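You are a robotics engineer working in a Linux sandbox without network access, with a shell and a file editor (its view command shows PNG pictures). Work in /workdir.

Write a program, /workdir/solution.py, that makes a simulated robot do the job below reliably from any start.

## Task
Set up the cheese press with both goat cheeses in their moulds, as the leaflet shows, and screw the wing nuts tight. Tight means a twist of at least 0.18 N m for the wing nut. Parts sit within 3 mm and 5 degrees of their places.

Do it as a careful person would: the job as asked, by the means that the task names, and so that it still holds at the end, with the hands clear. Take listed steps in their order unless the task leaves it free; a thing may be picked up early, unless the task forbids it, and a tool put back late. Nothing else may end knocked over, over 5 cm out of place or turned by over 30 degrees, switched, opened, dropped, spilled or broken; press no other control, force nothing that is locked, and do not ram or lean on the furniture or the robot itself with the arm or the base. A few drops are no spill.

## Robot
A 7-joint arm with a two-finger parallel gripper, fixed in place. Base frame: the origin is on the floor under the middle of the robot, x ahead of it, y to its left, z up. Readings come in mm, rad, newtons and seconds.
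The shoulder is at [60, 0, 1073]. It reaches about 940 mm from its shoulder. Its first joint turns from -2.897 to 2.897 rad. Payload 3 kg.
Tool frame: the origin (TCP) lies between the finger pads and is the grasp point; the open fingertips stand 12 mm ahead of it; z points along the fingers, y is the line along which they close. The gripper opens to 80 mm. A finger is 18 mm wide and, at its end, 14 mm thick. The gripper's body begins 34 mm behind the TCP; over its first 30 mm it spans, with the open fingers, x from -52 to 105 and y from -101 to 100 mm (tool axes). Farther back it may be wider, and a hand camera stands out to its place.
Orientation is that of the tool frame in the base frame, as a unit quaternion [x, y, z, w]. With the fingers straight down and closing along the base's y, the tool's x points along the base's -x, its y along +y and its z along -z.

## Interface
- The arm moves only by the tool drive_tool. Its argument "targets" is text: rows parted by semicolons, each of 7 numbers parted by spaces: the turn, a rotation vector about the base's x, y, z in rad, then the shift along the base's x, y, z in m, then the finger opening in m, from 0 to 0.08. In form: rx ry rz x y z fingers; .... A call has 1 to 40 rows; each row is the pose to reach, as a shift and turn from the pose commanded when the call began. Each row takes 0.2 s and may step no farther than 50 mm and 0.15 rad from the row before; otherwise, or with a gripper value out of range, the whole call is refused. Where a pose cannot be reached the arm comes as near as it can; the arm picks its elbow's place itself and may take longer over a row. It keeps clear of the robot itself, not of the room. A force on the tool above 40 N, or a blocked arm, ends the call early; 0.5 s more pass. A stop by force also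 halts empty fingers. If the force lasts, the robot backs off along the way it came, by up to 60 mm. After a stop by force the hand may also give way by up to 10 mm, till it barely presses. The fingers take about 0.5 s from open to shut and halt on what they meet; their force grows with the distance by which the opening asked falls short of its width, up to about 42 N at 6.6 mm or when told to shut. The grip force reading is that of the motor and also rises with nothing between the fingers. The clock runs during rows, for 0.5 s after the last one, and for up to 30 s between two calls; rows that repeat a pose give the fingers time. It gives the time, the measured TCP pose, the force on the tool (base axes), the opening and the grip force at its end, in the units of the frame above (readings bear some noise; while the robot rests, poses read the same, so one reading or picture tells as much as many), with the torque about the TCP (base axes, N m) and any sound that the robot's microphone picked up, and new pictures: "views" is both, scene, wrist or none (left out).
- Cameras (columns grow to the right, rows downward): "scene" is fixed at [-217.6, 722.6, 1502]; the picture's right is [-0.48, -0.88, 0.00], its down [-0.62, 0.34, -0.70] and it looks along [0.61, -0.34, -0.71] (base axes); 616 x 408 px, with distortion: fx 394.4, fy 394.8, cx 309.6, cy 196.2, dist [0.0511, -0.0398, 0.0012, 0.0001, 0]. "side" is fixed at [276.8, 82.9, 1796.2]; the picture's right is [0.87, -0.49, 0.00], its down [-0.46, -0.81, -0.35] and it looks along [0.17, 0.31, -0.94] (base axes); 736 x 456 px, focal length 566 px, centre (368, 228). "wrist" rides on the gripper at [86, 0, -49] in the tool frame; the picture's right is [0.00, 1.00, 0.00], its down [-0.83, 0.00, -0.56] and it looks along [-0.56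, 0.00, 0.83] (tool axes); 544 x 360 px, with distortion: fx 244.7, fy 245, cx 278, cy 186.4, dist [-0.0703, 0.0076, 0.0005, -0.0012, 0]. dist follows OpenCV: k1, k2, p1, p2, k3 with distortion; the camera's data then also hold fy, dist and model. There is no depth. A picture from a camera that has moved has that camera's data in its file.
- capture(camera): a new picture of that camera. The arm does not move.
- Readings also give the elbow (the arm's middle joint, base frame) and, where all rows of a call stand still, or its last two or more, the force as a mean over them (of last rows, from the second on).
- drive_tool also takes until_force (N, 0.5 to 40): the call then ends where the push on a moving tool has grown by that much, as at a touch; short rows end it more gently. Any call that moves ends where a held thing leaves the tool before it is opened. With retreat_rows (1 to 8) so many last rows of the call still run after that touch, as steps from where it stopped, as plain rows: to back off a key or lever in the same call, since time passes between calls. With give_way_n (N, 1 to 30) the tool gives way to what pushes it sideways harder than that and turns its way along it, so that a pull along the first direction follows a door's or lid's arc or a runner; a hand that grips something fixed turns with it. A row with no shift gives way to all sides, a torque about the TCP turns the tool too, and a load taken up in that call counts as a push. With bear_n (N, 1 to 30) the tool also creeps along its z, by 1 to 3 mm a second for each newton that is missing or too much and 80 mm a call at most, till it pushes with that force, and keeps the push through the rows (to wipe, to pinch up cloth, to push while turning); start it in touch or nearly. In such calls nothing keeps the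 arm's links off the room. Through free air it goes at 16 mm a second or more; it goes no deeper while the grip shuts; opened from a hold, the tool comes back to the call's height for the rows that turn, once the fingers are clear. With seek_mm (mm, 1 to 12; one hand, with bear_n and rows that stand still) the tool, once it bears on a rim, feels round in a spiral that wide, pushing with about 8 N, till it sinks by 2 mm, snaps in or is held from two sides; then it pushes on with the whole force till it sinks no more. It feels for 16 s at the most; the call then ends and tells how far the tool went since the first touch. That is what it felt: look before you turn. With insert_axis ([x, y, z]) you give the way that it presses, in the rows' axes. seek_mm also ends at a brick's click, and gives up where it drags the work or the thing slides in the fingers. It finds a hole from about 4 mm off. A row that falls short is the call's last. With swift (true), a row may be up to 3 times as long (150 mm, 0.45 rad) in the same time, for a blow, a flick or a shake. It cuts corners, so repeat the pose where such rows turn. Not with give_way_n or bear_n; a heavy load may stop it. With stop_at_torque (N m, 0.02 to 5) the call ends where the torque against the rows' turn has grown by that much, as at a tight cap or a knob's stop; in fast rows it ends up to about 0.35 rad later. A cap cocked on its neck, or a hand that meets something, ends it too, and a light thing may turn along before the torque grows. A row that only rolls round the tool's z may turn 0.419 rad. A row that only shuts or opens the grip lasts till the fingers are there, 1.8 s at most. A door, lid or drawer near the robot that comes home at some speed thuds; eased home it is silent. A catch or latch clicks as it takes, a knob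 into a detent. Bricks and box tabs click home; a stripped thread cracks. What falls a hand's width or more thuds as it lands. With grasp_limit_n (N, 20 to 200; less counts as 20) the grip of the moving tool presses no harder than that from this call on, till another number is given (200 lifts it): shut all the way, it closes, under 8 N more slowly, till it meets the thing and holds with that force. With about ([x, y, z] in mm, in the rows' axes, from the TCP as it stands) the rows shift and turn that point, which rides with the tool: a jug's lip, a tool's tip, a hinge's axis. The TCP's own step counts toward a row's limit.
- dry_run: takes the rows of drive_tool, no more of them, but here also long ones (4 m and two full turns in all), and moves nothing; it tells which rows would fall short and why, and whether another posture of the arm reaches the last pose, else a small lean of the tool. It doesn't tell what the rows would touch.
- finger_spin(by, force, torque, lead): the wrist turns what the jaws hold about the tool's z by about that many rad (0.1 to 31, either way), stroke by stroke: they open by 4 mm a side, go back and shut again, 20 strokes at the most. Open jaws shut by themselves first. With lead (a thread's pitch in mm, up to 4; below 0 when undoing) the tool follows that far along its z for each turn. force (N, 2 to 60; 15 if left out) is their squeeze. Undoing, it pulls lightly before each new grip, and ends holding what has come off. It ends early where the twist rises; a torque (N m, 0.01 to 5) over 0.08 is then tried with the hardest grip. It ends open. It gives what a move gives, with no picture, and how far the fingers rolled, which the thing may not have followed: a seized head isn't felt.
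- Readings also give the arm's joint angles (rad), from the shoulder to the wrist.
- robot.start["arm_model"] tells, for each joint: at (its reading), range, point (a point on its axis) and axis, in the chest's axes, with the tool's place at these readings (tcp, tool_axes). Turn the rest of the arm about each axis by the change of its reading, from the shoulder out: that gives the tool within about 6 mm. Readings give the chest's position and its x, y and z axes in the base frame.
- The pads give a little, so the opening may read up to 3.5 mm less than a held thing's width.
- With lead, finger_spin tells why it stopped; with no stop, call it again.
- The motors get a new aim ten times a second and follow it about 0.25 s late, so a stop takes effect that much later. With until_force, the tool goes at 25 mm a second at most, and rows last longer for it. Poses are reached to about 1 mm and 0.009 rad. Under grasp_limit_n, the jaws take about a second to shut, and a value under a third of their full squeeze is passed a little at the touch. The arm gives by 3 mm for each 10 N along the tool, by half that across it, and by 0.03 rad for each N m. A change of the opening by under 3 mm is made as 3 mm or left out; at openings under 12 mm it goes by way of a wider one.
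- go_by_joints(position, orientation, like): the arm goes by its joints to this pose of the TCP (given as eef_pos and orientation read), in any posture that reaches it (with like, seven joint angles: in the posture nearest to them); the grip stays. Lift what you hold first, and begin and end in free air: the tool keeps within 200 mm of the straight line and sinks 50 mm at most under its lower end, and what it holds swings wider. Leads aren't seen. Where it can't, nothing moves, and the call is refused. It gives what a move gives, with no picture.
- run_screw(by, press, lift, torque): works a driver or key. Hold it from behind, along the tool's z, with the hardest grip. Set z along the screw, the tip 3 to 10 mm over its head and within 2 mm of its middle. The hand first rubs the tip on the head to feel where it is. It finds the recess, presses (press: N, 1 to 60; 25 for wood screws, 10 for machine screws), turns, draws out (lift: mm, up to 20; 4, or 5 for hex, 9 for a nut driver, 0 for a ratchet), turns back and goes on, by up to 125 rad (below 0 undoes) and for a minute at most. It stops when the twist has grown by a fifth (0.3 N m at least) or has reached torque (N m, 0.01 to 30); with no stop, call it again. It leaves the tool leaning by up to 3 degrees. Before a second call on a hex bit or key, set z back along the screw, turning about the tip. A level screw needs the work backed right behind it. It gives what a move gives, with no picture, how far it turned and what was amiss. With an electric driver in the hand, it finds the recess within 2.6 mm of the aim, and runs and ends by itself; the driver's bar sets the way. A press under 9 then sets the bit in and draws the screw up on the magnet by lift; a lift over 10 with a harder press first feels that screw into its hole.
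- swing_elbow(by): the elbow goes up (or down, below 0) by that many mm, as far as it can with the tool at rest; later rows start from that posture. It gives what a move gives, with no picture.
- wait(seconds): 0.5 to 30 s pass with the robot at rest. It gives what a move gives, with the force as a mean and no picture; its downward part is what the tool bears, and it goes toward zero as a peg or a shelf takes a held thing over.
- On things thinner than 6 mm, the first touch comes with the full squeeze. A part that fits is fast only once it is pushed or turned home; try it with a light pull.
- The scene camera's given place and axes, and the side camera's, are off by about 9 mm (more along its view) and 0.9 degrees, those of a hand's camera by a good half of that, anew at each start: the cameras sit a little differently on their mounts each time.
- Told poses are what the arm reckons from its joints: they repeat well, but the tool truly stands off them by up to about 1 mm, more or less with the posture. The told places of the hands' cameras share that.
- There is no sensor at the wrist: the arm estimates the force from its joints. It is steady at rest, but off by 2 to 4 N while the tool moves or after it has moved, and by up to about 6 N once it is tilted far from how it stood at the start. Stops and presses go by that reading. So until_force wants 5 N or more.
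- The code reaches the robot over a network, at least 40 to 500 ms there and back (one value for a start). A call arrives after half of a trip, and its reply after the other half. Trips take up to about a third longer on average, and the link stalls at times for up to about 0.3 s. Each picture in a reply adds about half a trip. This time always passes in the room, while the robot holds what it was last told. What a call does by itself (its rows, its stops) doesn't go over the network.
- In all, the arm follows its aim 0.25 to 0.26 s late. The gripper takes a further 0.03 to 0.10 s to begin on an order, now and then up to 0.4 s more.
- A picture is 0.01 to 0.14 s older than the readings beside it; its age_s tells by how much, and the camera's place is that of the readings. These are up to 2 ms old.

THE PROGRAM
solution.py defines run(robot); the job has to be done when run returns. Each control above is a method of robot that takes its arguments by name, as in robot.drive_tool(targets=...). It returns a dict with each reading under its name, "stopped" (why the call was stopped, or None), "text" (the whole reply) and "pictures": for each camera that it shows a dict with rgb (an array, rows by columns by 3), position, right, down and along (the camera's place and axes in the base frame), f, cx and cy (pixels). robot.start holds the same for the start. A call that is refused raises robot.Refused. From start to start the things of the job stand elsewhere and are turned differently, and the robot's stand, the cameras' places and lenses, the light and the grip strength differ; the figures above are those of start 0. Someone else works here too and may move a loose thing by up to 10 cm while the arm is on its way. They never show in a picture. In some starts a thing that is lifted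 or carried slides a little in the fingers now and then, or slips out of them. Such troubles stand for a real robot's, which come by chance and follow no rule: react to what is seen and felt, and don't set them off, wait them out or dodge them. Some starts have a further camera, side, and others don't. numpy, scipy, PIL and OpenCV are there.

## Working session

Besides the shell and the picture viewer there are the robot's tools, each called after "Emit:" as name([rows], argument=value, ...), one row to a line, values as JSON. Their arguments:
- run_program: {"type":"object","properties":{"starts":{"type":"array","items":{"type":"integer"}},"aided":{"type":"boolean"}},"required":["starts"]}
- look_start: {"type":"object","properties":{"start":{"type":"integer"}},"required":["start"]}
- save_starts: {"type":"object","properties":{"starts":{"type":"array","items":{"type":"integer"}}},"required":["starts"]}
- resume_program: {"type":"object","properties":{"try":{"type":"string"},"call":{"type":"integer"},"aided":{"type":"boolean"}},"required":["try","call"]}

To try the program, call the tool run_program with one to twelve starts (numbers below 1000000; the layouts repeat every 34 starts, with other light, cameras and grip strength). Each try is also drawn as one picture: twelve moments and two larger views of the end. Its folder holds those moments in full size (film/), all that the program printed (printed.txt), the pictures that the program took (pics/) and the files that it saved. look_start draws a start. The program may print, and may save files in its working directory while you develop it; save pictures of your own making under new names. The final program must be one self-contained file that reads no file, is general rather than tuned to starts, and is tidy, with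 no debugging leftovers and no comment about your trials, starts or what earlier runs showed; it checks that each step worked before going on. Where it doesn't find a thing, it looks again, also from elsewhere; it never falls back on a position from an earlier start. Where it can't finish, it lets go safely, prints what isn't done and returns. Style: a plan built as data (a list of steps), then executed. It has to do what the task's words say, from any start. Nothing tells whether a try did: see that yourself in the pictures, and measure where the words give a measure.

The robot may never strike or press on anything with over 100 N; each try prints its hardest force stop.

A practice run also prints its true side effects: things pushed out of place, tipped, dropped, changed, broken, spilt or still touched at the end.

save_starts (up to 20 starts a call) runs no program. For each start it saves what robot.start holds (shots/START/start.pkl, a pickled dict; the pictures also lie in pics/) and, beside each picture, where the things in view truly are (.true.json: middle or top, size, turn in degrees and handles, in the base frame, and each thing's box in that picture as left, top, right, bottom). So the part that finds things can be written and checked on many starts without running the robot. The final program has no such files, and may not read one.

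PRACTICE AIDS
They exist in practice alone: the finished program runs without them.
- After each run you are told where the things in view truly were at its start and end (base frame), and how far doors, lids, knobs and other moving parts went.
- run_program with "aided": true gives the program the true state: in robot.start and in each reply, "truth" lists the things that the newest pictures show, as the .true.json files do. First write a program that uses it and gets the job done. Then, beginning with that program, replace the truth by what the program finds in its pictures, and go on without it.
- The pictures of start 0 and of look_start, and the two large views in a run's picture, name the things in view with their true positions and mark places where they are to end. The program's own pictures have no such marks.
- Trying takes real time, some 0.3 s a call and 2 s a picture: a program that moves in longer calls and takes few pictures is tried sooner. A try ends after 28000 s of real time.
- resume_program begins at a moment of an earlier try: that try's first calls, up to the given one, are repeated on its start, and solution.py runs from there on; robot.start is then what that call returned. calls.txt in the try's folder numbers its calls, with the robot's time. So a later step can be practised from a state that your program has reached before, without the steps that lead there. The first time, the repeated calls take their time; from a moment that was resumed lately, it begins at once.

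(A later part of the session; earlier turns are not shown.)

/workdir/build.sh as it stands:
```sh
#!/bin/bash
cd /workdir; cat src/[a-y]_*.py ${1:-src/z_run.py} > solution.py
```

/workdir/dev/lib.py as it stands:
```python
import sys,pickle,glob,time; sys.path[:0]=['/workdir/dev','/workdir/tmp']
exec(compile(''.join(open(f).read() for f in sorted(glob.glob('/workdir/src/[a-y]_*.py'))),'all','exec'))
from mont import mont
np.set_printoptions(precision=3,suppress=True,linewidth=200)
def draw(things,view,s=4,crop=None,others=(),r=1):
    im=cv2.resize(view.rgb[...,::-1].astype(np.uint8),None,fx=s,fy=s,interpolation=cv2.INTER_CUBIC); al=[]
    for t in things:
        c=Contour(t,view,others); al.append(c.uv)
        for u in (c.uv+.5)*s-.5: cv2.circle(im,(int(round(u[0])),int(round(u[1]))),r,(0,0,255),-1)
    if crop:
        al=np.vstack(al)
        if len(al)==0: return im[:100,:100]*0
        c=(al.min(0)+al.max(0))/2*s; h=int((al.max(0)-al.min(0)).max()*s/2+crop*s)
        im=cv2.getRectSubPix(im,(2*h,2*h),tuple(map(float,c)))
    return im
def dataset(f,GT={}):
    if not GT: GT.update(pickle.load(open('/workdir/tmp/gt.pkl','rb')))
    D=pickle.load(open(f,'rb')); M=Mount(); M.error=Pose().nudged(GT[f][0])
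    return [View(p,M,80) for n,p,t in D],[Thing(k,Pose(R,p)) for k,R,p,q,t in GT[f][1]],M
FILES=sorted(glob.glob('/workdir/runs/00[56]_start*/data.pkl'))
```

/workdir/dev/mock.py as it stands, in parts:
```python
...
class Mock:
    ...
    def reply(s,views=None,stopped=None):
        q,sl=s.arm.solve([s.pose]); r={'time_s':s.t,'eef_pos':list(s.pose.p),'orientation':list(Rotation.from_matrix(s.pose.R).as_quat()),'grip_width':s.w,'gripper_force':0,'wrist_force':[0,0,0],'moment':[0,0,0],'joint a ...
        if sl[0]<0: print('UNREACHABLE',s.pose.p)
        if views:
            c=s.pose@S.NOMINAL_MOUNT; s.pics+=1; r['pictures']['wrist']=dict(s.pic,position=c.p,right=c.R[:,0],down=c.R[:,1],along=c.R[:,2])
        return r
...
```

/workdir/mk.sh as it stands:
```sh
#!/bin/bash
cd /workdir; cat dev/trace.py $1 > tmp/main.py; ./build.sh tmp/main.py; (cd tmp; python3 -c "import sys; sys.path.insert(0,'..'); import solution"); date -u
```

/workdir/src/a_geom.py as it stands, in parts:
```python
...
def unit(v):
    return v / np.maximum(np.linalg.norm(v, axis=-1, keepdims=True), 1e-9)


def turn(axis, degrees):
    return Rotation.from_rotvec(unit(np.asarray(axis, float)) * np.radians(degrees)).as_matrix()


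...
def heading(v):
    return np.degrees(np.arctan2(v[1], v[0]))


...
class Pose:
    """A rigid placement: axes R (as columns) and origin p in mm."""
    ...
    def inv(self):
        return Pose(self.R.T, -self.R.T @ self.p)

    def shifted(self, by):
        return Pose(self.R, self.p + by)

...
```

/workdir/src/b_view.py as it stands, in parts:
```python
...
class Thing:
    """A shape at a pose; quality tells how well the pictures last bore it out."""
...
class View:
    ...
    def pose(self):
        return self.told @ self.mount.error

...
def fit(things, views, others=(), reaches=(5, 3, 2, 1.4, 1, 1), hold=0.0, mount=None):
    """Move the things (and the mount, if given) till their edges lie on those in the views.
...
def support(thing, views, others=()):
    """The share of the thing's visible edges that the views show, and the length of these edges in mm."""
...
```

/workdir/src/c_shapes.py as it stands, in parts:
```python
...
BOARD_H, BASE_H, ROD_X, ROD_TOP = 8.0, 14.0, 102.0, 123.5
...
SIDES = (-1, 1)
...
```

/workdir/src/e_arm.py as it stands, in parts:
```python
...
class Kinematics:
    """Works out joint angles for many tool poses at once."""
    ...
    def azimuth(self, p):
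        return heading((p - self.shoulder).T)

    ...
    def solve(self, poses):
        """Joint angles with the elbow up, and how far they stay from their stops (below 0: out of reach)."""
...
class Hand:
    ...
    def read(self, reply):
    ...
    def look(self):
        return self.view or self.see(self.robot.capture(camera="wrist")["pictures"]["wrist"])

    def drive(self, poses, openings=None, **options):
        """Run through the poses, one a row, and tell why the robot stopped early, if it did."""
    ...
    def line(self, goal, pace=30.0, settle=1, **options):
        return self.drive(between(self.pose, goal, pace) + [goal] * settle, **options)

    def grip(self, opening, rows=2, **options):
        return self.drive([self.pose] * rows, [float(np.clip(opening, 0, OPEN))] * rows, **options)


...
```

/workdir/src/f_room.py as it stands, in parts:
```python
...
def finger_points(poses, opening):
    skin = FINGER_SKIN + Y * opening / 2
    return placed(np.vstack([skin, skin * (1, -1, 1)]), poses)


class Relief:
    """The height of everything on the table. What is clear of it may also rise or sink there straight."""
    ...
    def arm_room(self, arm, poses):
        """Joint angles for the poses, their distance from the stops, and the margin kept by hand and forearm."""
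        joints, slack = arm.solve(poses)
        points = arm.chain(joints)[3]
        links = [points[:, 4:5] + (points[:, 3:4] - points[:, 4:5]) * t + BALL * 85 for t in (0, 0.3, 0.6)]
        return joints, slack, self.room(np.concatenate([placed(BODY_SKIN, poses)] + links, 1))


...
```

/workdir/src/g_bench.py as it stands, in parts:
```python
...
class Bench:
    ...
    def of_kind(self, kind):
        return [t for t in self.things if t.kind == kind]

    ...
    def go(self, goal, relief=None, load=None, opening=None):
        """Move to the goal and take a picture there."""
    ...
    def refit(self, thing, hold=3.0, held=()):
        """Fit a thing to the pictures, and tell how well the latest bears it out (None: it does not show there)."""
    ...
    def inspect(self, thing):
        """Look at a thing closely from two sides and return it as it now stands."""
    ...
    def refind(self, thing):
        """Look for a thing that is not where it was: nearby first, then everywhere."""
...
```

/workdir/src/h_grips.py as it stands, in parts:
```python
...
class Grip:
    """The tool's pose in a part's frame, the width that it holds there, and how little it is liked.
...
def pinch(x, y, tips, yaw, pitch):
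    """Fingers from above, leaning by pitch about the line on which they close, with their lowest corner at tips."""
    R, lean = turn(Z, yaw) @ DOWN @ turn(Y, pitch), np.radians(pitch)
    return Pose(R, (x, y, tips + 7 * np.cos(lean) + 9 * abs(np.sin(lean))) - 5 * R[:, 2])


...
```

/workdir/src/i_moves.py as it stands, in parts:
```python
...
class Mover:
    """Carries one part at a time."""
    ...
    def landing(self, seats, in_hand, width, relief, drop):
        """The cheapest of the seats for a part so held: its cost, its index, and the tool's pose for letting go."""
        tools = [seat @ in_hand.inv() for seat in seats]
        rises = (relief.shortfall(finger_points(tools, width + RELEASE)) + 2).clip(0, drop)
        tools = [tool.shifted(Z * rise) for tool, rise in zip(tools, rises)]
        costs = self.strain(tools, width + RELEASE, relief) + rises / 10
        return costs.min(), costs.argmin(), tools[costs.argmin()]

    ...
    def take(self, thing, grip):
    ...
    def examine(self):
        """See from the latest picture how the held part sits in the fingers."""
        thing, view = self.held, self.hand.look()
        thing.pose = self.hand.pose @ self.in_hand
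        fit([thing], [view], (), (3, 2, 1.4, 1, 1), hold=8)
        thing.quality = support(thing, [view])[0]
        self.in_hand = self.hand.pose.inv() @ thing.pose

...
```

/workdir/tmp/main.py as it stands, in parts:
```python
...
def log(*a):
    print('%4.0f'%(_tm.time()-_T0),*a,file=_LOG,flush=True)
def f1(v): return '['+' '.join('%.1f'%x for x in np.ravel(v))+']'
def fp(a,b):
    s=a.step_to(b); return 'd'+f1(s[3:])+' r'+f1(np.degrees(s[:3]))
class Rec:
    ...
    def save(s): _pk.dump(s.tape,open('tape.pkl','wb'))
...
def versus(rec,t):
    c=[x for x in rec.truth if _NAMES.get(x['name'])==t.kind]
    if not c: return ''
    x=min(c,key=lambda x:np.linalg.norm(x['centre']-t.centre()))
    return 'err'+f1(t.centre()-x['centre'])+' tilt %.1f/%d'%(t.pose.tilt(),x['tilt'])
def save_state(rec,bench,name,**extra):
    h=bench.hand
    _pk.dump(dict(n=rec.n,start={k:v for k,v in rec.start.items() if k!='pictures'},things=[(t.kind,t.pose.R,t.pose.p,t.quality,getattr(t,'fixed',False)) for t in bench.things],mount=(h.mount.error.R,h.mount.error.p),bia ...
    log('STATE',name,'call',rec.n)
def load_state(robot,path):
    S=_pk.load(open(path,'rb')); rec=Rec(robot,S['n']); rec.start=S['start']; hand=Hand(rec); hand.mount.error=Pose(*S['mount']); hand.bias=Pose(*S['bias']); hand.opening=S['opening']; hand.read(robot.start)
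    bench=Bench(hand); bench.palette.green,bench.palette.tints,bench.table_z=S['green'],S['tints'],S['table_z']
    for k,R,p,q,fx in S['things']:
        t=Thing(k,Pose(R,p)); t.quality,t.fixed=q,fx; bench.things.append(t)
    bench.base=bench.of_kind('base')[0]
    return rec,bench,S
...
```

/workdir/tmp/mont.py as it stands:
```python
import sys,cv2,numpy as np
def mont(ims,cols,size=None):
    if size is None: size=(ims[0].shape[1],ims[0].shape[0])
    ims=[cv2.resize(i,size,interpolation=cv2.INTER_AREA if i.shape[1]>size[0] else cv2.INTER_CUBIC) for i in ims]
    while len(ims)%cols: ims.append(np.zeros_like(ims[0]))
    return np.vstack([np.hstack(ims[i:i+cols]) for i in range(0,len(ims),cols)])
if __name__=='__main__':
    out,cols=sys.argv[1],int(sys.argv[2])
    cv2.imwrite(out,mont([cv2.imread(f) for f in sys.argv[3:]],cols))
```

View /workdir/tmp/v.png

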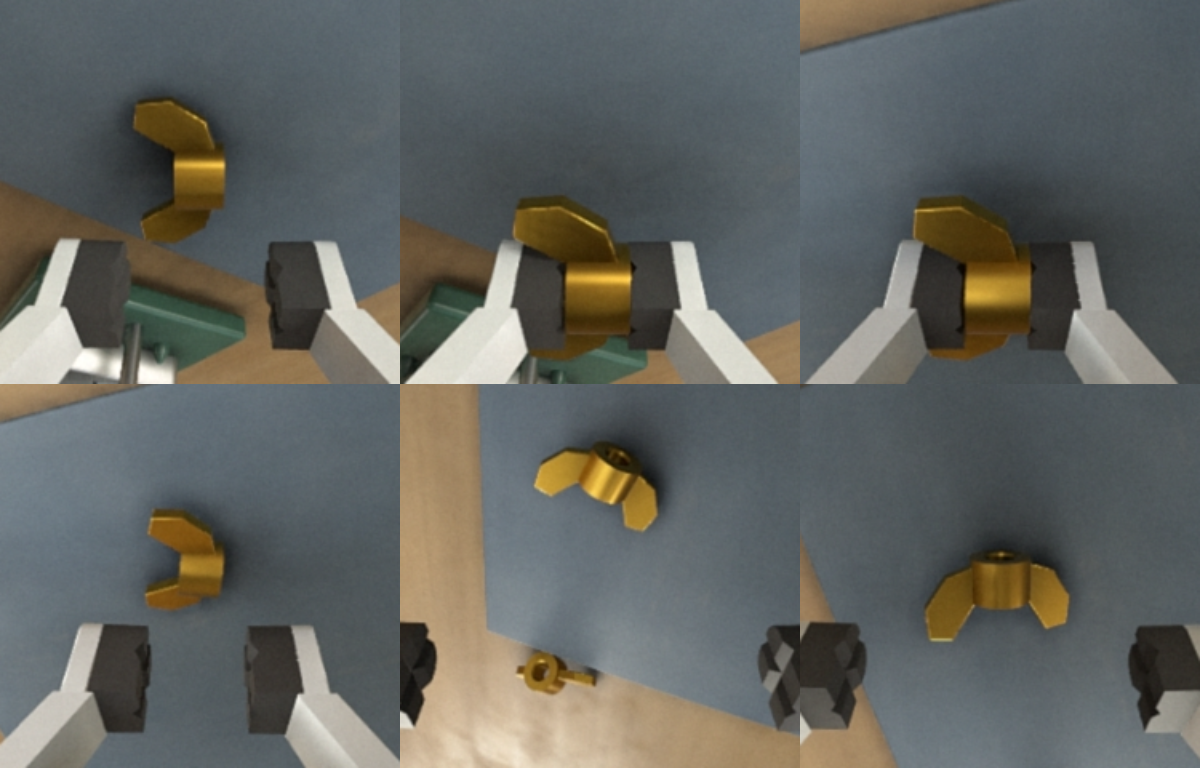

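```bash
cd /workdir && cat > dev/exp3.py <<'E'
def run(robot):
    rec,bench,S=load_state(robot,'/workdir/runs/012_start0/state_staged.pkl'); hand=bench.hand; mover=Mover(bench)
    pics=[]
    def snap(tag,nut):
        v=hand.look(); t=Thing('nut',nut.pose); fit([t],[v],(),(4,3,2,1.4,1,1),8); log('SNAP',tag,'w%.1f'%hand.width,'q%.2f'%support(t,[v])[0],fp(nut.pose,t.pose))
        im=v.rgb[150:330,180:376,::-1].astype(np.uint8).copy(); cv2.putText(im,tag,(2,12),0,.45,(0,0,255),1); pics.append(im)
    try:
        nut=max(bench.of_kind('nut'),key=lambda t:t.pose.p[1])
        for mode,pitch in (('wing',0),('tips',0),('tips',20),('tips',35)):
            wings=unit(nut.pose.R[:,0]*(1,1,0)); floor=748
            if mode=='tips':
                c=nut.pose((0,0,16.5)); t=pinch(c[0],c[1],floor,heading(nut.pose.R[:,2]),pitch); w=45; op=54
            else:
                s=np.sign(nut.pose.R[2,0]); c=nut.pose((s*19,0,13.6)); w=21; op=33
                ts=[pinch(c[0],c[1],floor+5,heading(wings)+a,0) for a in (0,180)]; t=ts[np.argmax(hand.arm.solve(ts)[1])]
            bench.go(t.shifted(Z*32),opening=op)
            hand.line(t.shifted(Z*2*(mode=='tips')),10)
            if mode=='tips':
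                hand.line(t.shifted(-Z*5),1,until_force=6); hand.line(hand.pose.shifted(Z*0.8))
            snap(f'{mode}{pitch} low{finger_points([hand.pose],50)[...,2].min()-748:.1f}',nut)
            hand.grip(w+3,2,views='wrist'); snap('near',nut)
            hand.grip(0,grasp_limit_n=20,views='wrist'); snap('20N',nut)
            if hand.width>w-5:
                p=hand.pose; hand.line(p.shifted(Z*6),3,views='wrist'); nut.pose=nut.pose.shifted(Z*6); snap('lift',nut)
                hand.grip(0,4,grasp_limit_n=200,views='wrist'); snap('42N',nut)
                hand.line(p,2); nut.pose=nut.pose.shifted(-Z*6)
            else: pics+= [pics[-1]*0]*2
            hand.grip(op); hand.line(hand.pose.shifted(Z*40),12)
            p0=nut.pose; bench.inspect(nut); log('INSPECT','q%.2f'%nut.quality,fp(p0,nut.pose),versus(rec,nut),f1(nut.pose.R[2]*100))
            if nut.quality<0.5: nut=bench.refind(nut); bench.inspect(nut)
    except Exception:
        import traceback; print(traceback.format_exc()[-900:])
    while len(pics)%5: pics.append(pics[0]*0)
    cv2.imwrite('grid.png',cv2.resize(np.vstack([np.hstack(pics[i:i+5]) for i in range(0,len(pics),5)]),None,fx=1.4,fy=1.4))
    rec.save()
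E
./mk.sh dev/exp3.py && python3 dev/mock.py /workdir/runs/012_start0 28; grep -v '#' tmp/log.txt | tail -3
```

```text
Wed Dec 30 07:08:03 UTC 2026
mock done 79.40000000000002 24 3.238178014755249
   3 SNAP near w48.0 q0.80 d[0.0 0.0 0.0] r[0.0 0.0 0.0]
   3 SNAP 20N w0.0 q0.80 d[0.0 0.0 0.0] r[0.0 0.0 0.0]
   3 INSPECT q0.80 d[0.0 0.0 0.0] r[0.0 0.0 0.0]  [-30.0 95.4 0.4]
```

Emit:
resume_program(try="012_start0", call=127, aided=true)

```text
start 0: the program ran to its end; ended at 519 s after 52 calls; force stops 0; side effects: none; picture: runs/013_start0/film.png
truly, at the start (base frame, mm): cheese press base middle [511.0, 395.0, 802.0], turned -42.0 degrees; whey pan middle [197.0, 634.0, 757.0], turned -74.0 degrees; cheese mould middle [337.0, 665.0, 775.0], turned -127.0 degrees; fresh goat cheese middle [634.0, 223.0, 765.0], turned -45.0 degrees; wooden follower middle [827.0, 294.0, 768.0], turned 76.0 degrees; cheese mould middle [412.0, 576.0, 775.0], turned -87.0 degrees; fresh goat cheese middle [697.0, 160.0, 765.0], turned -45.0 degrees; wooden follower middle [745.0, 351.0, 768.0], turned 27.0 degrees; pressure bar middle [411.0, 701.0, 763.0], turned -45.0 degrees; wing nut middle [692.0, 285.0, 757.0], turned 172.0 degrees; wing nut middle [742.0, 114.0, 749.0], turned 64.0 degrees
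truly, at the end (base frame, mm): cheese press base middle [511.0, 395.0, 802.0], turned -42.0 degrees; whey pan middle [511.0, 395.0, 764.0], turned -42.0 degrees; cheese mould middle [543.0, 368.0, 786.0], turned -43.0 degrees; wooden follower middle [543.0, 369.0, 817.0], turned 165.0 degrees; cheese mould middle [480.0, 424.0, 786.0], turned 123.0 degrees; wooden follower middle [480.0, 424.0, 817.0], turned -177.0 degrees; pressure bar middle [511.0, 395.0, 844.0], turned 138.0 degrees; wing nut middle [680.0, 220.0, 757.0], turned 62.0 degrees; wing nut middle [743.0, 113.0, 748.0], turned 65.0 degrees; curd board middle [719.0, 245.0, 744.0], turned -45.0 degrees; cheese press leaflet middle [749.0, 605.0, 873.0], turned -47.0 degrees
The nut is not where it was; looking for it.
```

```bash
cd /workdir && grep -v '#' runs/013_start0/log.txt | cut -c1-150
```

```text
 109 SNAP wing0 low3.9 w32.6 q0.83 d[0.3 -0.1 0.1] r[-0.1 -0.3 -0.5]
 111 SNAP near w23.6 q0.81 d[0.3 0.2 0.4] r[0.2 -0.1 -0.8]
 114 SNAP 20N w17.7 q0.55 d[0.7 -0.8 0.6] r[0.9 -0.1 3.2]
 117 SNAP lift w17.7 q0.52 d[1.0 -1.2 0.7] r[1.2 0.8 3.5]
 120 SNAP 42N w17.2 q0.56 d[1.1 -1.1 2.0] r[1.9 -1.5 -0.7]
 133 INSPECT q0.78 d[8.5 -1.4 0.3] r[1.4 0.8 -18.5] err[0.4 1.0 1.1] tilt 91.4/90 [-30.6 95.2 -2.4]
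 144 SNAP tips0 low1.4 w54.1 q0.90 d[-0.2 -0.0 0.3] r[-1.0 -0.7 0.1]
 146 SNAP near w47.9 q0.89 d[-0.3 -0.1 0.1] r[-1.1 -0.7 0.0]
 148 SNAP 20N w43.5 q0.89 d[0.2 0.2 0.2] r[-1.1 -0.9 0.4]
 151 SNAP lift w43.5 q0.92 d[0.3 0.2 -0.2] r[-1.0 -1.0 0.5]
 153 SNAP 42N w42.8 q0.90 d[0.3 0.3 -0.5] r[-1.1 -0.9 0.5]
 166 INSPECT q0.82 d[-0.3 -0.2 -0.1] r[-1.5 -0.3 0.3] err[0.1 0.8 1.4] tilt 89.8/90 [-30.3 95.3 0.4]
 176 SNAP tips20 low0.2 w53.9 q0.89 d[0.2 -0.6 0.0] r[0.4 -0.3 -0.1]
 178 SNAP near w47.9 q0.90 d[0.1 -0.6 0.1] r[0.4 -0.2 -0.1]
 182 SNAP 20N w29.1 q0.34 d[-1.2 -0.8 0.4] r[3.3 -0.3 -0.9]
 195 INSPECT q0.81 d[-1.7 -2.1 0.0] r[6.6 -35.6 5.9] err[-0.3 0.8 1.3] tilt 90.5/90 [31.8 94.8 -0.8]
 207 SNAP tips35 low0.3 w52.9 q0.82 d[0.4 -1.2 -0.2] r[-0.5 1.3 -0.4]
 209 SNAP near w47.9 q0.83 d[0.3 -1.2 -0.1] r[-0.5 1.6 -0.5]
 211 SNAP 20N w33.8 q0.32 d[-1.5 1.1 -0.1] r[2.0 2.9 1.9]
 223 INSPECT q0.38 d[-1.7 -17.6 -8.9] r[-18.2 -1.5 110.4] err[0.2 -11.2 -6.2] tilt 83.6/90 [7.9 99.1 11.1]
```

View /workdir/runs/013_start0/grid.png

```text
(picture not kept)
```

```bash
cd /workdir
cat tmp/tr.py; cat > tmp/n2.py <<'E'
exec(open('/workdir/dev/lib.py').read())
from tr import truth
import json
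for s in range(0,34,3):
    st=pickle.load(open(f'/workdir/shots/{s}/start.pkl','rb')); arm=Kinematics(st)
    T=[t for f in glob.glob(f'/workdir/shots/{s}/pics/*.true.json') for t in json.load(open(f))['things']]
    b=[t for t in T if t['name']=='cheese press base'][0]; yaw=b['yaw']; B=Pose(turn(Z,yaw),(*b['centre'][:2],740))
    if B.R[:,1]@(B.p-arm.shoulder)<0: B=Pose(turn(Z,yaw+180),B.p)
    things=[Thing('base',B),Thing('pan',B@Pose(p=Z*15)),Thing('bar',B@Pose(p=Z*97))]+[Thing('mould',B@Pose(p=(k*42,0,18.5))) for k in SIDES]+[Thing('leaflet',B@Pose(p=(10,225,0)))]
    rel=Relief(things,740); print(s,'r %.0f az %.0f rel %.0f'%(np.linalg.norm((B.p-arm.shoulder)[:2]),arm.azimuth(B.p),heading(B.R[:,1])-arm.azimuth(B.p)))
    for k in SIDES:
        out=[]
        tools=[]
        for al in range(-60,106,15):
            z=B.R@np.array([-k*np.cos(np.radians(al)),np.sin(np.radians(al)),0]); tools.append(Pose(np.c_[Z,np.cross(z,Z),z],B((k*102,0,123+16))-z*4))
        q,sl,room=rel.arm_room(arm,tools); print('  ',k,' '.join('%5.2f/%2.0f'%(a,b) for a,b in zip(sl,room)))
E
python3 tmp/n2.py
```

```text
import json,glob,numpy as np
def truth(s):
    th={}
    for f in glob.glob(f'/workdir/shots/{s}/pics/*.true.json'):
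        for t in json.load(open(f))['things']:
            th[(t['name'],tuple(t['centre']))]=t
    return list(th.values())
0 r 600 az 41 rel 7
   -1 -2.90/-1 -0.98/-1  0.37/12  0.68/18  0.83/18  0.96/18  1.00/12  0.84/12  0.56/12  0.19/18 -1.65/18  0.03/ 6
   1 -2.81/ 9 -2.84/12 -0.51/-1  0.09/18  0.62/18  0.79/18  0.93/12  1.04/12  0.84/12  0.50/18  0.14/18 -1.54/ 6
3 r 522 az -3 rel 3
   -1 -0.60/-1  0.47/12  0.68/12  0.82/18  0.94/18  1.03/18  0.84/12  0.68/12  0.54/12  0.35/18 -2.21/18 -1.89/ 6
   1 -1.76/-1  0.01/12  0.57/12  0.73/18  0.87/18  0.98/18  0.95/12  0.78/12  0.63/12  0.50/18  0.11/18 -1.82/ 6
6 r 617 az 32 rel 14
   -1 -3.06/ 9 -0.49/-1  0.57/12  0.75/18  0.90/18  1.01/18  0.92/12  0.72/12  0.37/12 -0.11/18 -1.64/18  0.23/ 6
   1 -2.41/-1 -2.12/-1 -2.21/12 -1.44/-1  0.14/18  0.63/18  0.80/12  0.93/12  0.97/12  0.65/18  0.30/18 -1.46/ 6
9 r 542 az -10 rel 11
   -1  0.14/ 6  0.58/12  0.74/12  0.87/18  0.99/18  0.95/18  0.77/12  0.62/12  0.50/12  0.13/18 -1.84/18  0.14/ 6
   1 -1.32/-1 -1.04/-1 -2.47/12  0.52/18  0.72/18  0.86/18  0.98/12  0.95/18  0.79/18  0.64/18  0.28/18 -1.67/ 6
12 r 637 az 60 rel -13
   -1 -2.61/-1 -2.47/-1 -2.81/-1 -2.72/18 -0.42/-1  0.59/18  0.77/18  0.91/12  0.94/12  0.62/18  0.26/18 -1.41/ 6
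   1 -2.37/ 9 -2.11/ 3  0.36/18  0.68/18  0.84/18  0.96/18  1.00/12  0.73/12  0.38/12  0.01/18 -1.58/18  0.20/ 6
15 r 608 az 42 rel 6
   -1 -1.75/-1 -1.68/12  0.23/12  0.64/18  0.81/18  0.94/18  1.03/12  0.87/12  0.57/12  0.20/18 -1.62/18  0.02/ 6
   1 -1.56/-1 -3.17/-1 -3.13/18 -0.15/18  0.61/18  0.79/18  0.92/12  1.03/12  0.82/12  0.48/18  0.12/18 -1.54/ 6
18 r 493 az 12 rel -14
   -1 -3.18/ 9 -2.29/12  0.42/12  0.66/18  0.80/18  0.93/18  1.04/12  0.86/12  0.70/12  0.56/18  0.39/18 -1.82/ 6
   1  0.67/ 6  0.78/18  0.89/12  0.99/18  0.95/18  0.77/18  0.61/12  0.46/12  0.34/12 -1.37/18 -1.98/18  0.22/ 6
21 r 511 az -21 rel 26
   -1  0.77/ 6  0.88/12  0.98/12  0.97/18  0.79/18  0.62/18  0.47/12  0.35/12  0.19/12 -1.54/18  0.16/18  0.34/ 6
   1 -1.25/-1 -2.27/-1 -2.44/-1 -0.15/18  0.58/18  0.75/18  0.89/12  1.01/12  0.91/12  0.75/18  0.62/18  0.25/ 6
24 r 479 az -10 rel 14
   -1  0.72/ 6  0.81/12  0.91/12  1.01/18  0.91/18  0.73/18  0.57/12  0.43/12  0.31/12  0.13/18 -2.04/18  0.24/ 6
   1 -2.88/ 9  0.13/12  0.53/12  0.70/18  0.83/18  0.95/18  1.02/12  0.83/12  0.67/12  0.53/18  0.42/18 -1.87/ 6
27 r 545 az -14 rel 17
   -1  0.48/ 6  0.69/18  0.82/12  0.94/18  1.03/18  0.84/18  0.68/12  0.54/12  0.36/12 -1.72/18 -1.69/18  0.32/ 6
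   1 -2.32/-1 -2.98/-1 -2.49/-1  0.09/18  0.61/18  0.78/18  0.91/12  1.03/12  0.89/12  0.74/18  0.42/18  0.04/ 6
30 r 554 az -9 rel 18
   -1  0.42/ 9  0.67/12  0.81/12  0.93/18  1.04/18  0.85/18  0.69/12  0.55/12  0.34/12 -1.63/18 -1.88/18  0.33/ 6
   1 -2.30/-1 -1.62/-1 -2.24/12 -0.52/-1  0.56/18  0.75/18  0.89/12  1.01/12  0.92/12  0.77/18  0.42/18  0.05/ 6
33 r 617 az 37 rel -0
   -1 -3.03/-1 -1.41/-1 -3.25/12  0.39/18  0.69/18  0.84/18  0.97/12  1.00/12  0.69/18  0.34/18 -0.14/18 -1.49/ 6
   1 -1.40/-1 -1.08/-1 -2.41/-1  0.41/18  0.69/18  0.85/18  0.97/12  0.99/12  0.69/12  0.34/18 -1.45/18 -1.51/ 6
```

```bash
cd /workdir && cat > dev/exp4.py <<'E'
def run(robot):
    rec,bench,S=load_state(robot,'/workdir/runs/012_start0/state_staged.pkl'); hand=bench.hand; mover=Mover(bench)
    pics=[]
    def snap(tag):
        v=hand.look(); im=v.rgb[120:360,148:408,::-1].astype(np.uint8).copy(); cv2.putText(im,tag,(2,12),0,.45,(0,0,255),1); pics.append(im)
        log('SNAP',tag,[(t['centre'],t['yaw'],t['tilt']) for t in rec.truth if t['name'] in('wing nut','pressure bar') and t['centre'][2]>800])
    try:
        B=bench.base; nut=max(bench.of_kind('nut'),key=lambda t:t.pose.p[1]); bar=bench.of_kind('bar')[0]
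        c=nut.pose((0,0,17.5)); t=pinch(c[0],c[1],749.5,heading(nut.pose.R[:,2])+180,0)
        grip=Grip(nut.pose.inv()@t,44.5,0,6,True); mover.take(nut,grip); h0=mover.in_hand
        mover.examine(); log('EXAM','q%.2f'%nut.quality,fp(h0,mover.in_hand)); snap('held'); h0=mover.in_hand
        seats=lambda:[B.pose@Pose(turn(Z,a),(ROD_X,0,ROD_TOP)) for a in range(0,360,10)]
        relief=bench.relief(); cost,i,tool=mover.landing(seats(),mover.in_hand,44,relief,0); log('LAND',cost,f1(tool.R[:,2]*100))
        load=mover.in_hand(nut.shape.skin)
        for rise in (30,6):
            if rise==30: bench.go(tool.shifted(Z*rise),relief,load)
            else: hand.line(tool.shifted(Z*rise),10,views='wrist'); bench.views.append(hand.look())
            mover.examine(); log('EXAM','q%.2f'%nut.quality,fp(h0,mover.in_hand)); snap('hover')
            for g in (B,bar):
                p0=g.pose; q=bench.refit(g,20,[nut]); log('REFIT',g.kind,q,fp(p0,g.pose),f1(g.pose((ROD_X*np.sign(g.pose.R[:,0]@B.pose.R[:,0]),0,ROD_TOP if g is B else 14))))
            tool=seats()[i]@mover.in_hand.inv()
        hand.line(tool.shifted(Z*3),3,views='wrist'); snap('3 above')
        save_state(rec,bench,'over',in_hand=(mover.in_hand.R,mover.in_hand.p))
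        hand.line(tool.shifted(-Z*12),1,until_force=6,views='wrist'); log('DOWN %.1f'%(hand.pose.p[2]-tool.p[2])); snap('touch')
        mover.examine(); log('EXAM','q%.2f'%nut.quality,fp(h0,mover.in_hand)); seat=nut.pose
        hand.grip(58,3,views='wrist'); snap('open')
        nut.pose=seat; bench.things.append(nut); bench.views=[hand.look()]; log('OPEN',bench.refit(nut),fp(seat,nut.pose))
        hand.line(hand.pose.shifted(Z*40),10,views='wrist'); snap('up')
        p0=nut.pose; bench.inspect(nut); log('INSPECT','q%.2f'%nut.quality,fp(p0,nut.pose),versus(rec,nut),f1(B.pose.inv()(nut.pose.p))); snap('insp')
        save_state(rec,bench,'perched')
    except Exception:
        import traceback; print(traceback.format_exc()[-900:])
    while len(pics)%4: pics.append(pics[0]*0)
    cv2.imwrite('grid.png',cv2.resize(np.vstack([np.hstack(pics[i:i+4]) for i in range(0,len(pics),4)]),None,fx=1.4,fy=1.4))
    rec.save()
E
./mk.sh dev/exp4.py && python3 dev/mock.py /workdir/runs/012_start0 28; cut -c1-150 tmp/log.txt | tail -30
```

```text
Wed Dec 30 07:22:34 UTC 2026
mock done 41.8 10 1.4231317043304443
   0 EXAM q0.80 d[0.0 0.0 0.0] r[-0.0 0.0 0.0]
   0 SNAP held []
   0 LAND 1.6153549525850976 [-58.1 81.4 -0.3]
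   0 #135 drive 35 {'views': 'wrist'} t22 [588.4 323.6 912.6] F[0.0 0.0 0.0] M0.00 w43.5 g0.0 q3 0.00 q7 0.69 
   1 EXAM q0.80 d[0.0 0.0 0.0] r[-0.0 -0.0 0.0]
   1 SNAP hover []
   1 REFIT base 0.8 d[0.0 0.0 0.0] r[0.0 0.0 0.0] [586.3 326.7 865.1]
   1 REFIT bar 0.8 d[0.0 0.0 0.0] r[0.0 0.0 0.0] [586.7 327.1 850.3]
   1 #136 drive 4 {'views': 'wrist'} t24 [588.4 323.6 888.6] F[0.0 0.0 0.0] M0.00 w43.5 g0.0 q3 0.00 q7 0.67 
   1 EXAM q0.80 d[0.0 0.0 0.0] r[-0.0 -0.0 0.0]
   1 SNAP hover []
   1 REFIT base 0.8 d[0.0 0.0 0.0] r[0.0 0.0 0.0] [586.3 326.7 865.1]
   1 REFIT bar 0.8 d[0.0 0.0 0.0] r[0.0 0.0 0.0] [586.7 327.1 850.3]
   1 #137 drive 2 {'views': 'wrist'} t25 [588.4 323.6 885.6] F[0.0 0.0 0.0] M0.00 w43.5 g0.0 q3 0.00 q7 0.67 
   1 SNAP 3 above []
   1 STATE over call 137
   1 #138 drive 16 {'until_force': 6, 'views': 'wrist'} t29 [588.4 323.6 876.6] F[0.0 0.0 0.0] M0.00 w43.5 g0.0 q3 0.00 q7 0.66 
   1 DOWN -6.0
   1 SNAP touch []
   1 EXAM q0.80 d[-0.0 0.0 0.0] r[-0.0 -0.0 0.0]
   1 #139 drive 3 {'views': 'wrist'} t31 [588.4 323.6 876.6] F[0.0 0.0 0.0] M0.00 w58.0 g0.0 q3 0.00 q7 0.66 
   1 SNAP open []
   1 OPEN 0.8 d[0.0 0.0 0.0] r[0.0 0.0 0.0]
   1 #140 drive 5 {'views': 'wrist'} t32 [588.4 323.6 916.6] F[0.0 0.0 0.0] M0.00 w58.0 g0.0 q3 0.00 q7 0.70 
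   1 SNAP up []
   1 #141 drive 21 {'views': 'wrist'} t37 [609.5 342.9 936.3] F[0.0 0.0 0.0] M0.00 w80.0 g0.0 q3 0.00 q7 -0.35 
   1 #142 drive 18 {'views': 'wrist'} t42 [609.9 336.1 937.5] F[0.0 0.0 0.0] M0.00 w80.0 g0.0 q3 0.00 q7 1.39 
   1 INSPECT q0.80 d[0.0 0.0 0.0] r[0.0 0.0 0.0]  [102.0 0.0 117.5]
   1 SNAP insp []
   1 STATE perched call 142
```

Emit:
resume_program(try="012_start0", call=127, aided=true)

```text
start 0: the program ran to its end; ended at 437 s after 15 calls; force stops 0; side effects: none; picture: runs/014_start0/film.png
truly, at the start (base frame, mm): cheese press base middle [511.0, 395.0, 802.0], turned -42.0 degrees; whey pan middle [197.0, 634.0, 757.0], turned -74.0 degrees; cheese mould middle [337.0, 665.0, 775.0], turned -127.0 degrees; fresh goat cheese middle [634.0, 223.0, 765.0], turned -45.0 degrees; wooden follower middle [827.0, 294.0, 768.0], turned 76.0 degrees; cheese mould middle [412.0, 576.0, 775.0], turned -87.0 degrees; fresh goat cheese middle [697.0, 160.0, 765.0], turned -45.0 degrees; wooden follower middle [745.0, 351.0, 768.0], turned 27.0 degrees; pressure bar middle [411.0, 701.0, 763.0], turned -45.0 degrees; wing nut middle [692.0, 285.0, 757.0], turned 172.0 degrees; wing nut middle [742.0, 114.0, 749.0], turned 64.0 degrees
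truly, at the end (base frame, mm): cheese press base middle [511.0, 395.0, 802.0], turned -42.0 degrees; whey pan middle [511.0, 395.0, 764.0], turned -42.0 degrees; cheese mould middle [543.0, 368.0, 786.0], turned -43.0 degrees; wooden follower middle [543.0, 369.0, 817.0], turned 165.0 degrees; cheese mould middle [479.0, 424.0, 786.0], turned 123.0 degrees; wooden follower middle [480.0, 424.0, 817.0], turned -177.0 degrees; pressure bar middle [511.0, 395.0, 844.0], turned 138.0 degrees; wing nut middle [587.0, 327.0, 870.0], turned 161.0 degrees; wing nut middle [742.0, 113.0, 748.0], turned 65.0 degrees; curd board middle [718.0, 244.0, 744.0], turned -45.0 degrees; cheese press leaflet middle [749.0, 605.0, 873.0], turned -47.0 degrees; mould board middle [344.0, 634.0, 748.0], turned -45.0 degrees
```

```bash
cd /workdir && cut -c1-165 runs/014_start0/log.txt
```

```text
   8 #128 drive 26 {'views': 'wrist'} t398 [672.0 206.6 793.7] F[1.2 -1.8 0.0] M0.00 w57.0 g0.0 q3 0.24 q7 -1.51 
  10 #129 drive 5 {'until_force': 8} t401 [673.3 207.0 763.6] F[0.8 -0.8 0.5] M0.01 w57.0 g0.0 q3 0.24 q7 -1.51 
  12 #130 drive 9 {'until_force': 6} t403 [673.6 206.9 760.3] F[-2.0 -1.1 5.7] M0.02 w57.0 g0.3 q3 0.23 q7 -1.50 stopped in row 7: the force on the tool changed by a
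  13 #131 drive 2  t404 [672.4 206.5 760.5] F[1.6 -3.4 0.0] M0.14 w57.0 g0.1 q3 0.24 q7 -1.51 
  15 #132 drive 2 {'grasp_limit_n': 200} t406 [672.4 206.6 760.6] F[1.4 -2.9 -0.5] M0.13 w42.8 g40.8 q3 0.24 q7 -1.51 
  17 #133 drive 5  t408 [672.6 206.4 780.5] F[1.5 -1.4 0.7] M-0.04 w42.8 g41.5 q3 0.25 q7 -1.51 
  18 EXAM q0.86 d[0.4 0.6 -0.1] r[-0.3 -0.1 -0.9]
  18 SNAP held [([511.0, 395.0, 844.0], 138.0, 0)]
  18 LAND 1.6916207993044945 [-71.6 69.8 -0.6]
  28 #135 drive 34 {'views': 'wrist'} t416 [588.0 324.6 912.1] F[4.4 5.8 2.2] M0.95 w42.8 g41.2 q3 0.34 q7 0.83 
  28 EXAM q0.85 d[0.2 -0.1 0.1] r[0.4 0.6 0.3]
  28 SNAP hover [([511.0, 395.0, 844.0], 138.0, 0), ([585.0, 327.0, 906.0], -152.0, 1)]
  28 REFIT base 0.6331813396635408 d[0.2 0.0 -0.3] r[-0.0 -0.0 0.1] [586.6 326.9 864.7]
  28 REFIT bar 0.9204029909734758 d[-0.1 -0.2 -0.2] r[-0.0 -0.1 0.1] [586.7 327.1 850.3]
  31 #136 drive 4 {'views': 'wrist'} t418 [587.6 325.2 887.8] F[4.8 4.7 2.4] M0.96 w42.8 g41.2 q3 0.33 q7 0.80 
  31 EXAM q0.85 d[0.0 -0.0 0.1] r[0.2 0.6 0.1]
  31 SNAP hover [([511.0, 395.0, 844.0], 138.0, 0), ([585.0, 328.0, 882.0], -152.0, 0)]
  31 REFIT base None d[0.0 0.0 0.0] r[0.0 0.0 0.0] [586.6 326.9 864.7]
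  31 REFIT bar 0.9010851112132442 d[0.0 -0.3 -0.3] r[-0.1 -0.1 -0.0] [586.7 326.8 850.2]
  33 #137 drive 2 {'views': 'wrist'} t420 [588.6 326.1 885.4] F[4.2 6.5 3.8] M0.96 w42.8 g41.1 q3 0.33 q7 0.81 
  33 SNAP 3 above [([511.0, 395.0, 844.0], 138.0, 0), ([586.0, 328.0, 880.0], -152.0, 1)]
  33 STATE over call 137
  37 #138 drive 17 {'until_force': 6, 'views': 'wrist'} t423 [588.0 325.6 875.4] F[4.3 4.2 2.7] M0.93 w17.0 g41.7 q3 0.32 q7 0.80 stopped in row 10: the held thing l
  37 DOWN -6.7
  37 SNAP touch [([511.0, 395.0, 844.0], 138.0, 0), ([587.0, 327.0, 870.0], 161.0, 0)]
  37 EXAM q0.75 d[-0.2 -0.2 -1.6] r[0.3 1.2 0.9]
  41 #139 drive 3 {'views': 'wrist'} t424 [588.1 325.6 875.4] F[4.9 5.7 2.5] M0.93 w57.6 g0.0 q3 0.32 q7 0.80 
  41 SNAP open [([511.0, 395.0, 844.0], 138.0, 0), ([587.0, 327.0, 870.0], 161.0, 0)]
  41 OPEN 0.5608735810614474 d[0.2 -0.3 0.7] r[-0.5 0.1 -4.2]
  42 #140 drive 5 {'views': 'wrist'} t426 [587.6 325.4 915.1] F[4.0 6.3 2.9] M0.98 w57.6 g0.0 q3 0.34 q7 0.83 
  42 SNAP up [([511.0, 395.0, 844.0], 138.0, 0), ([587.0, 327.0, 870.0], 161.0, 0)]
  47 #141 drive 18 {'views': 'wrist'} t432 [613.1 340.4 936.6] F[1.3 0.3 2.0] M0.04 w79.6 g0.2 q3 0.21 q7 0.07 
  51 #142 drive 17 {'views': 'wrist'} t436 [605.8 341.4 936.8] F[1.5 -0.4 1.0] M0.14 w79.6 g0.0 q3 0.50 q7 -1.57 
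  53 INSPECT q0.75 d[-0.4 1.5 0.4] r[-0.7 -1.4 136.6] err[0.0 0.2 0.9] tilt 2.0/0 [102.4 0.8 117.7]
  53 SNAP insp [([511.0, 395.0, 844.0], 138.0, 0), ([587.0, 327.0, 870.0], 161.0, 0)]
  53 STATE perched call 142
```

View /workdir/runs/014_start0/grid.png

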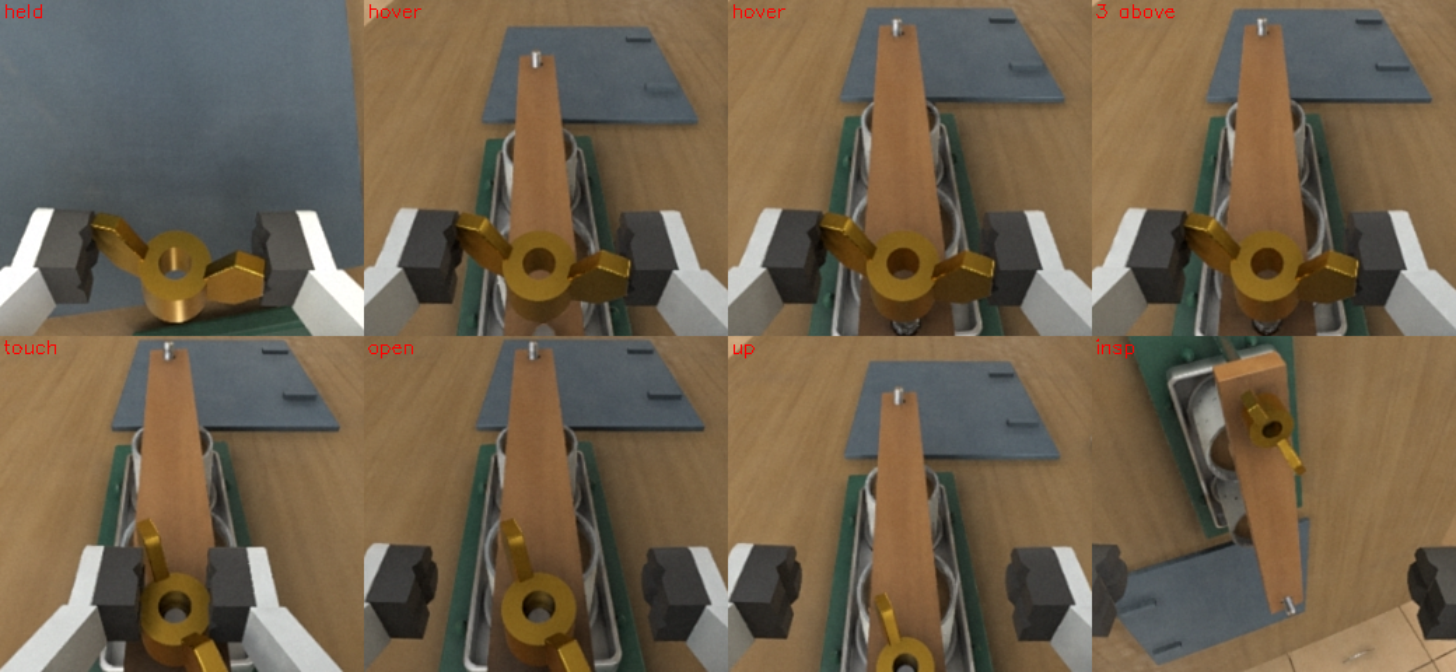

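```bash
cd /workdir && grep -n "def call" -A8 dev/trace.py | head -3; python3 - <<'E'
import pickle
t=pickle.load(open('/workdir/runs/014_start0/tape.pkl','rb'))
print(t[11][2]['text'][:900]); print(list(t[11][2].keys()))
E
cat > dev/exp5.py <<'E'
def run(robot):
    rec,bench,S=load_state(robot,'/workdir/runs/014_start0/state_perched.pkl'); hand=bench.hand; mover=Mover(bench)
    pics=[]
    def snap(tag):
        v=hand.look(); im=v.rgb[120:360,148:408,::-1].astype(np.uint8).copy(); cv2.putText(im,tag,(2,12),0,.45,(0,0,255),1); pics.append(im)
        log('SNAP',tag,[(t['centre'],t['yaw'],t['tilt']) for t in rec.truth if t['name'] in('wing nut','pressure bar','cheese press base') and t['centre'][2]>800])
    try:
        B=bench.base; nut=max(bench.of_kind('nut'),key=lambda t:t.pose.p[2])
        ts=[pinch(*nut.pose.p[:2],nut.pose.p[2]+2,heading(nut.pose.R[:,0])+a,0) for a in (0,180)]
        q=hand.arm.solve(ts)[0][:,6]; log('q7',q); t=ts[q.argmin()]
        if q.min()<-3.3 or q.min()+np.pi>1.9: t=Pose(t.R@turn(Z,-90),t.p); log('tips')
        bench.go(t.shifted(Z*36),opening=56); hand.line(t,10); snap('around')
        for k in range(18):
            hand.grip(0,grasp_limit_n=20); p=hand.pose
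            rows=[Pose(t.R@turn(Z,a),t.p-Z*0.62*a/180) for a in np.arange(1,13)*15]
            st=hand.drive(rows+rows[-1:],stop_at_torque=0.2,views='wrist'); a=heading((p.R.T@hand.pose.R)[:,0])%360; snap('s%d %.0f'%(k,a))
            if st: break
            t=t.shifted(-Z*0.62); rows=[Pose(t.R@turn(Z,a),t.p) for a in np.arange(7,-1,-1)*22.5]
            hand.drive([hand.pose]*2+rows,[56]*10)
        save_state(rec,bench,'seated'); log(hand.reply['text'][:500].replace('\n',' | '))
    except Exception:
        import traceback; print(traceback.format_exc()[-900:])
    pics=pics[:4]+pics[4:][-4:]
    while len(pics)%4: pics.append(pics[0]*0)
    cv2.imwrite('grid.png',cv2.resize(np.vstack([np.hstack(pics[i:i+4]) for i in range(0,len(pics),4)]),None,fx=1.2,fy=1.2))
    rec.save()
E
./mk.sh dev/exp5.py && python3 dev/mock.py /workdir/runs/014_start0 -1; cut -c1-150 tmp/log.txt | head -12
```

```text
15:        def call(**k):
16-            s.n+=1
17-            r=getattr(s.robot,name)(**k); s.tape.append((name,k,r))
time_s: 422.6
eef_pos: [588.0, 325.6, 875.4]
orientation: [0.275, 0.657, 0.261, -0.652]
wrist_force: [4.3, 4.2, 2.7]
moment: [-0.16, -0.17, 0.93]
grip_width: 17.0
gripper_force: 41.7
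joint angles: [0.0, 1.094, 0.323, 1.293, 0.909, 1.82, 0.796]
elbow: [377.1, 25.8, 1148.1]
joints allow a turn about the tool's z of: [1.222, -4.887]
chest position: [0.0, -0.2, 1073.3]
chest axes: [[1.0, 0.0, 0.0], [0.0, 1.0, 0.0], [0.0, 0.0, 1.0]]
stopped in row 10: the held thing left the tool; the commanded pose is now the measured one
['stopped', 'text', 'time_s', 'eef_pos', 'orientation', 'wrist_force', 'moment', 'grip_width', 'gripper_force', 'joint angles', 'elbow', "joints allow a turn about the tool's z of", 'chest position', 'chest axes', 'stopped in row 10', 'truth', 'pictures']
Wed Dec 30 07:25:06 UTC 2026
mock done 137.60000000000005 20 0.8314971923828125
   0 q7 [ 0.89559015 -2.24672201]
   0 #143 drive 9 {'views': 'wrist'} t3 [587.7 326.5 908.8] F[0.0 0.0 0.0] M0.00 w56.0 g0.0 q3 0.00 q7 -2.24 
   0 #144 drive 5  t4 [587.4 327.2 872.9] F[0.0 0.0 0.0] M0.00 w56.0 g0.0 q3 0.00 q7 -2.25 
   0 #145 captu  {'camera': 'wrist'} t4 [587.4 327.2 872.9] F[0.0 0.0 0.0] M0.00 w56.0 g0.0 q3 0.00 q7 -2.25 
   0 SNAP around []
   0 #146 drive 2 {'grasp_limit_n': 20} t6 [587.4 327.2 872.9] F[0.0 0.0 0.0] M0.00 w0.0 g0.0 q3 0.00 q7 -2.25 
   0 #147 drive 13 {'stop_at_torque': 0.2, 'views': 'wrist'} t9 [587.5 327.0 872.3] F[0.0 0.0 0.0] M0.00 w0.0 g0.0 q3 0.00 q7 0.89 
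   0 SNAP s0 180 []
   0 #148 drive 10  t12 [587.4 327.2 872.3] F[0.0 0.0 0.0] M0.00 w56.0 g0.0 q3 0.00 q7 -2.25 
   0 #149 drive 2 {'grasp_limit_n': 20} t13 [587.4 327.2 872.3] F[0.0 0.0 0.0] M0.00 w0.0 g0.0 q3 0.00 q7 -2.25 
   0 #150 drive 13 {'stop_at_torque': 0.2, 'views': 'wrist'} t16 [587.5 327.1 871.7] F[0.0 0.0 0.0] M0.00 w0.0 g0.0 q3 0.00 q7 0.90 
   0 SNAP s1 180 []
```

Emit:
resume_program(try="014_start0", call=142, aided=true)

```text
start 0: the program ran to its end; ended at 485 s after 14 calls; force stops 0; side effects: cp nut0 is still touched; picture: runs/015_start0/film.png
truly, at the start (base frame, mm): cheese press base middle [511.0, 395.0, 802.0], turned -42.0 degrees; whey pan middle [197.0, 634.0, 757.0], turned -74.0 degrees; cheese mould middle [337.0, 665.0, 775.0], turned -127.0 degrees; fresh goat cheese middle [634.0, 223.0, 765.0], turned -45.0 degrees; wooden follower middle [827.0, 294.0, 768.0], turned 76.0 degrees; cheese mould middle [412.0, 576.0, 775.0], turned -87.0 degrees; fresh goat cheese middle [697.0, 160.0, 765.0], turned -45.0 degrees; wooden follower middle [745.0, 351.0, 768.0], turned 27.0 degrees; pressure bar middle [411.0, 701.0, 763.0], turned -45.0 degrees; wing nut middle [692.0, 285.0, 757.0], turned 172.0 degrees; wing nut middle [742.0, 114.0, 749.0], turned 64.0 degrees
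truly, at the end (base frame, mm): cheese press base middle [511.0, 395.0, 802.0], turned -42.0 degrees; whey pan middle [511.0, 396.0, 764.0], turned -42.0 degrees; cheese mould middle [543.0, 368.0, 786.0], turned -43.0 degrees; wooden follower middle [544.0, 369.0, 817.0], turned 165.0 degrees; cheese mould middle [480.0, 424.0, 786.0], turned 123.0 degrees; wooden follower middle [481.0, 424.0, 817.0], turned -177.0 degrees; pressure bar middle [511.0, 395.0, 844.0], turned 138.0 degrees; wing nut middle [587.0, 327.0, 867.0], turned -145.0 degrees; wing nut middle [742.0, 113.0, 748.0], turned 65.0 degrees; curd board middle [718.0, 244.0, 744.0], turned -45.0 degrees; cheese press leaflet middle [749.0, 605.0, 873.0], turned -47.0 degrees; mould board middle [344.0, 634.0, 748.0], turned -45.0 degrees
```

```bash
cd /workdir && grep -v 'grasp_limit\|drive 10' runs/015_start0/log.txt | sed "s/'stop_at_torque': 0.2, 'views': 'wrist'//; s/\.0\b//g" | cut -c1-200
```

```text
  44 q7 [ 0.89559015 -2.24672201]
  47 #143 drive 9 {'views': 'wrist'} t439 [586.8 326.5 908.9] F[0.7 -1.5 0] M-0.01 w55.6 g0 q3 0.61 q7 -2.00 
  48 #144 drive 5  t441 [588 326.8 873.1] F[0.9 -1.4 1.3] M0.19 w55.6 g0 q3 0.57 q7 -1.97 
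  49 SNAP around [([511, 395, 802], -42, 0), ([511, 395, 844], 138, 0), ([587, 327, 870], 161, 0)]
  61 #147 drive 13 {} t449 [588.2 325.9 872.6] F[4.8 -6.9 2.4] M0.05 w17.2 g20.2 q3 0.02 q7 0.91 
  61 SNAP s0 181 [([511, 395, 802], -42, 0), ([511, 395, 844], 138, 0), ([587, 327, 869], 2, 0)]
  82 #150 drive 13 {} t461 [587.3 326.6 870.7] F[-0.2 -6 0.5] M0.02 w17.2 g20.5 q3 0.02 q7 0.91 
  82 SNAP s1 181 [([511, 395, 802], -42, 0), ([511, 395, 844], 138, 0), ([587, 327, 868], -177, 0)]
 102 #153 drive 13 {} t472 [587.1 327 872.5] F[-4.7 -6.9 3.4] M0.01 w17.2 g20.6 q3 0.03 q7 0.90 
 102 SNAP s2 179 [([511, 395, 802], -42, 0), ([511, 395, 844], 138, 0), ([587, 327, 868], 4, 0)]
 123 #156 drive 13 {} t485 [586.3 327 869.5] F[0.4 -0.2 0.3] M-0.04 w17.2 g19.8 q3 0.13 q7 0.40 stopped in row 12: the torque grew by the amount asked; the commanded pose is now the measured one
 123 SNAP s3 149 [([511, 395, 802], -42, 0), ([511, 395, 844], 138, 0), ([587, 327, 867], -145, 0)]
 123 STATE seated call 156
 123 time_s: 484.8 | eef_pos: [586.3, 327, 869.5] | orientation: [-0.104, 0.995, 0.001, -0.003] | wrist_force: [0.4, -0.2, 0.3] | moment: [0.09, 0.34, -0.04] | grip_width: 17.2 | gripper_force: 19.8 |
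```

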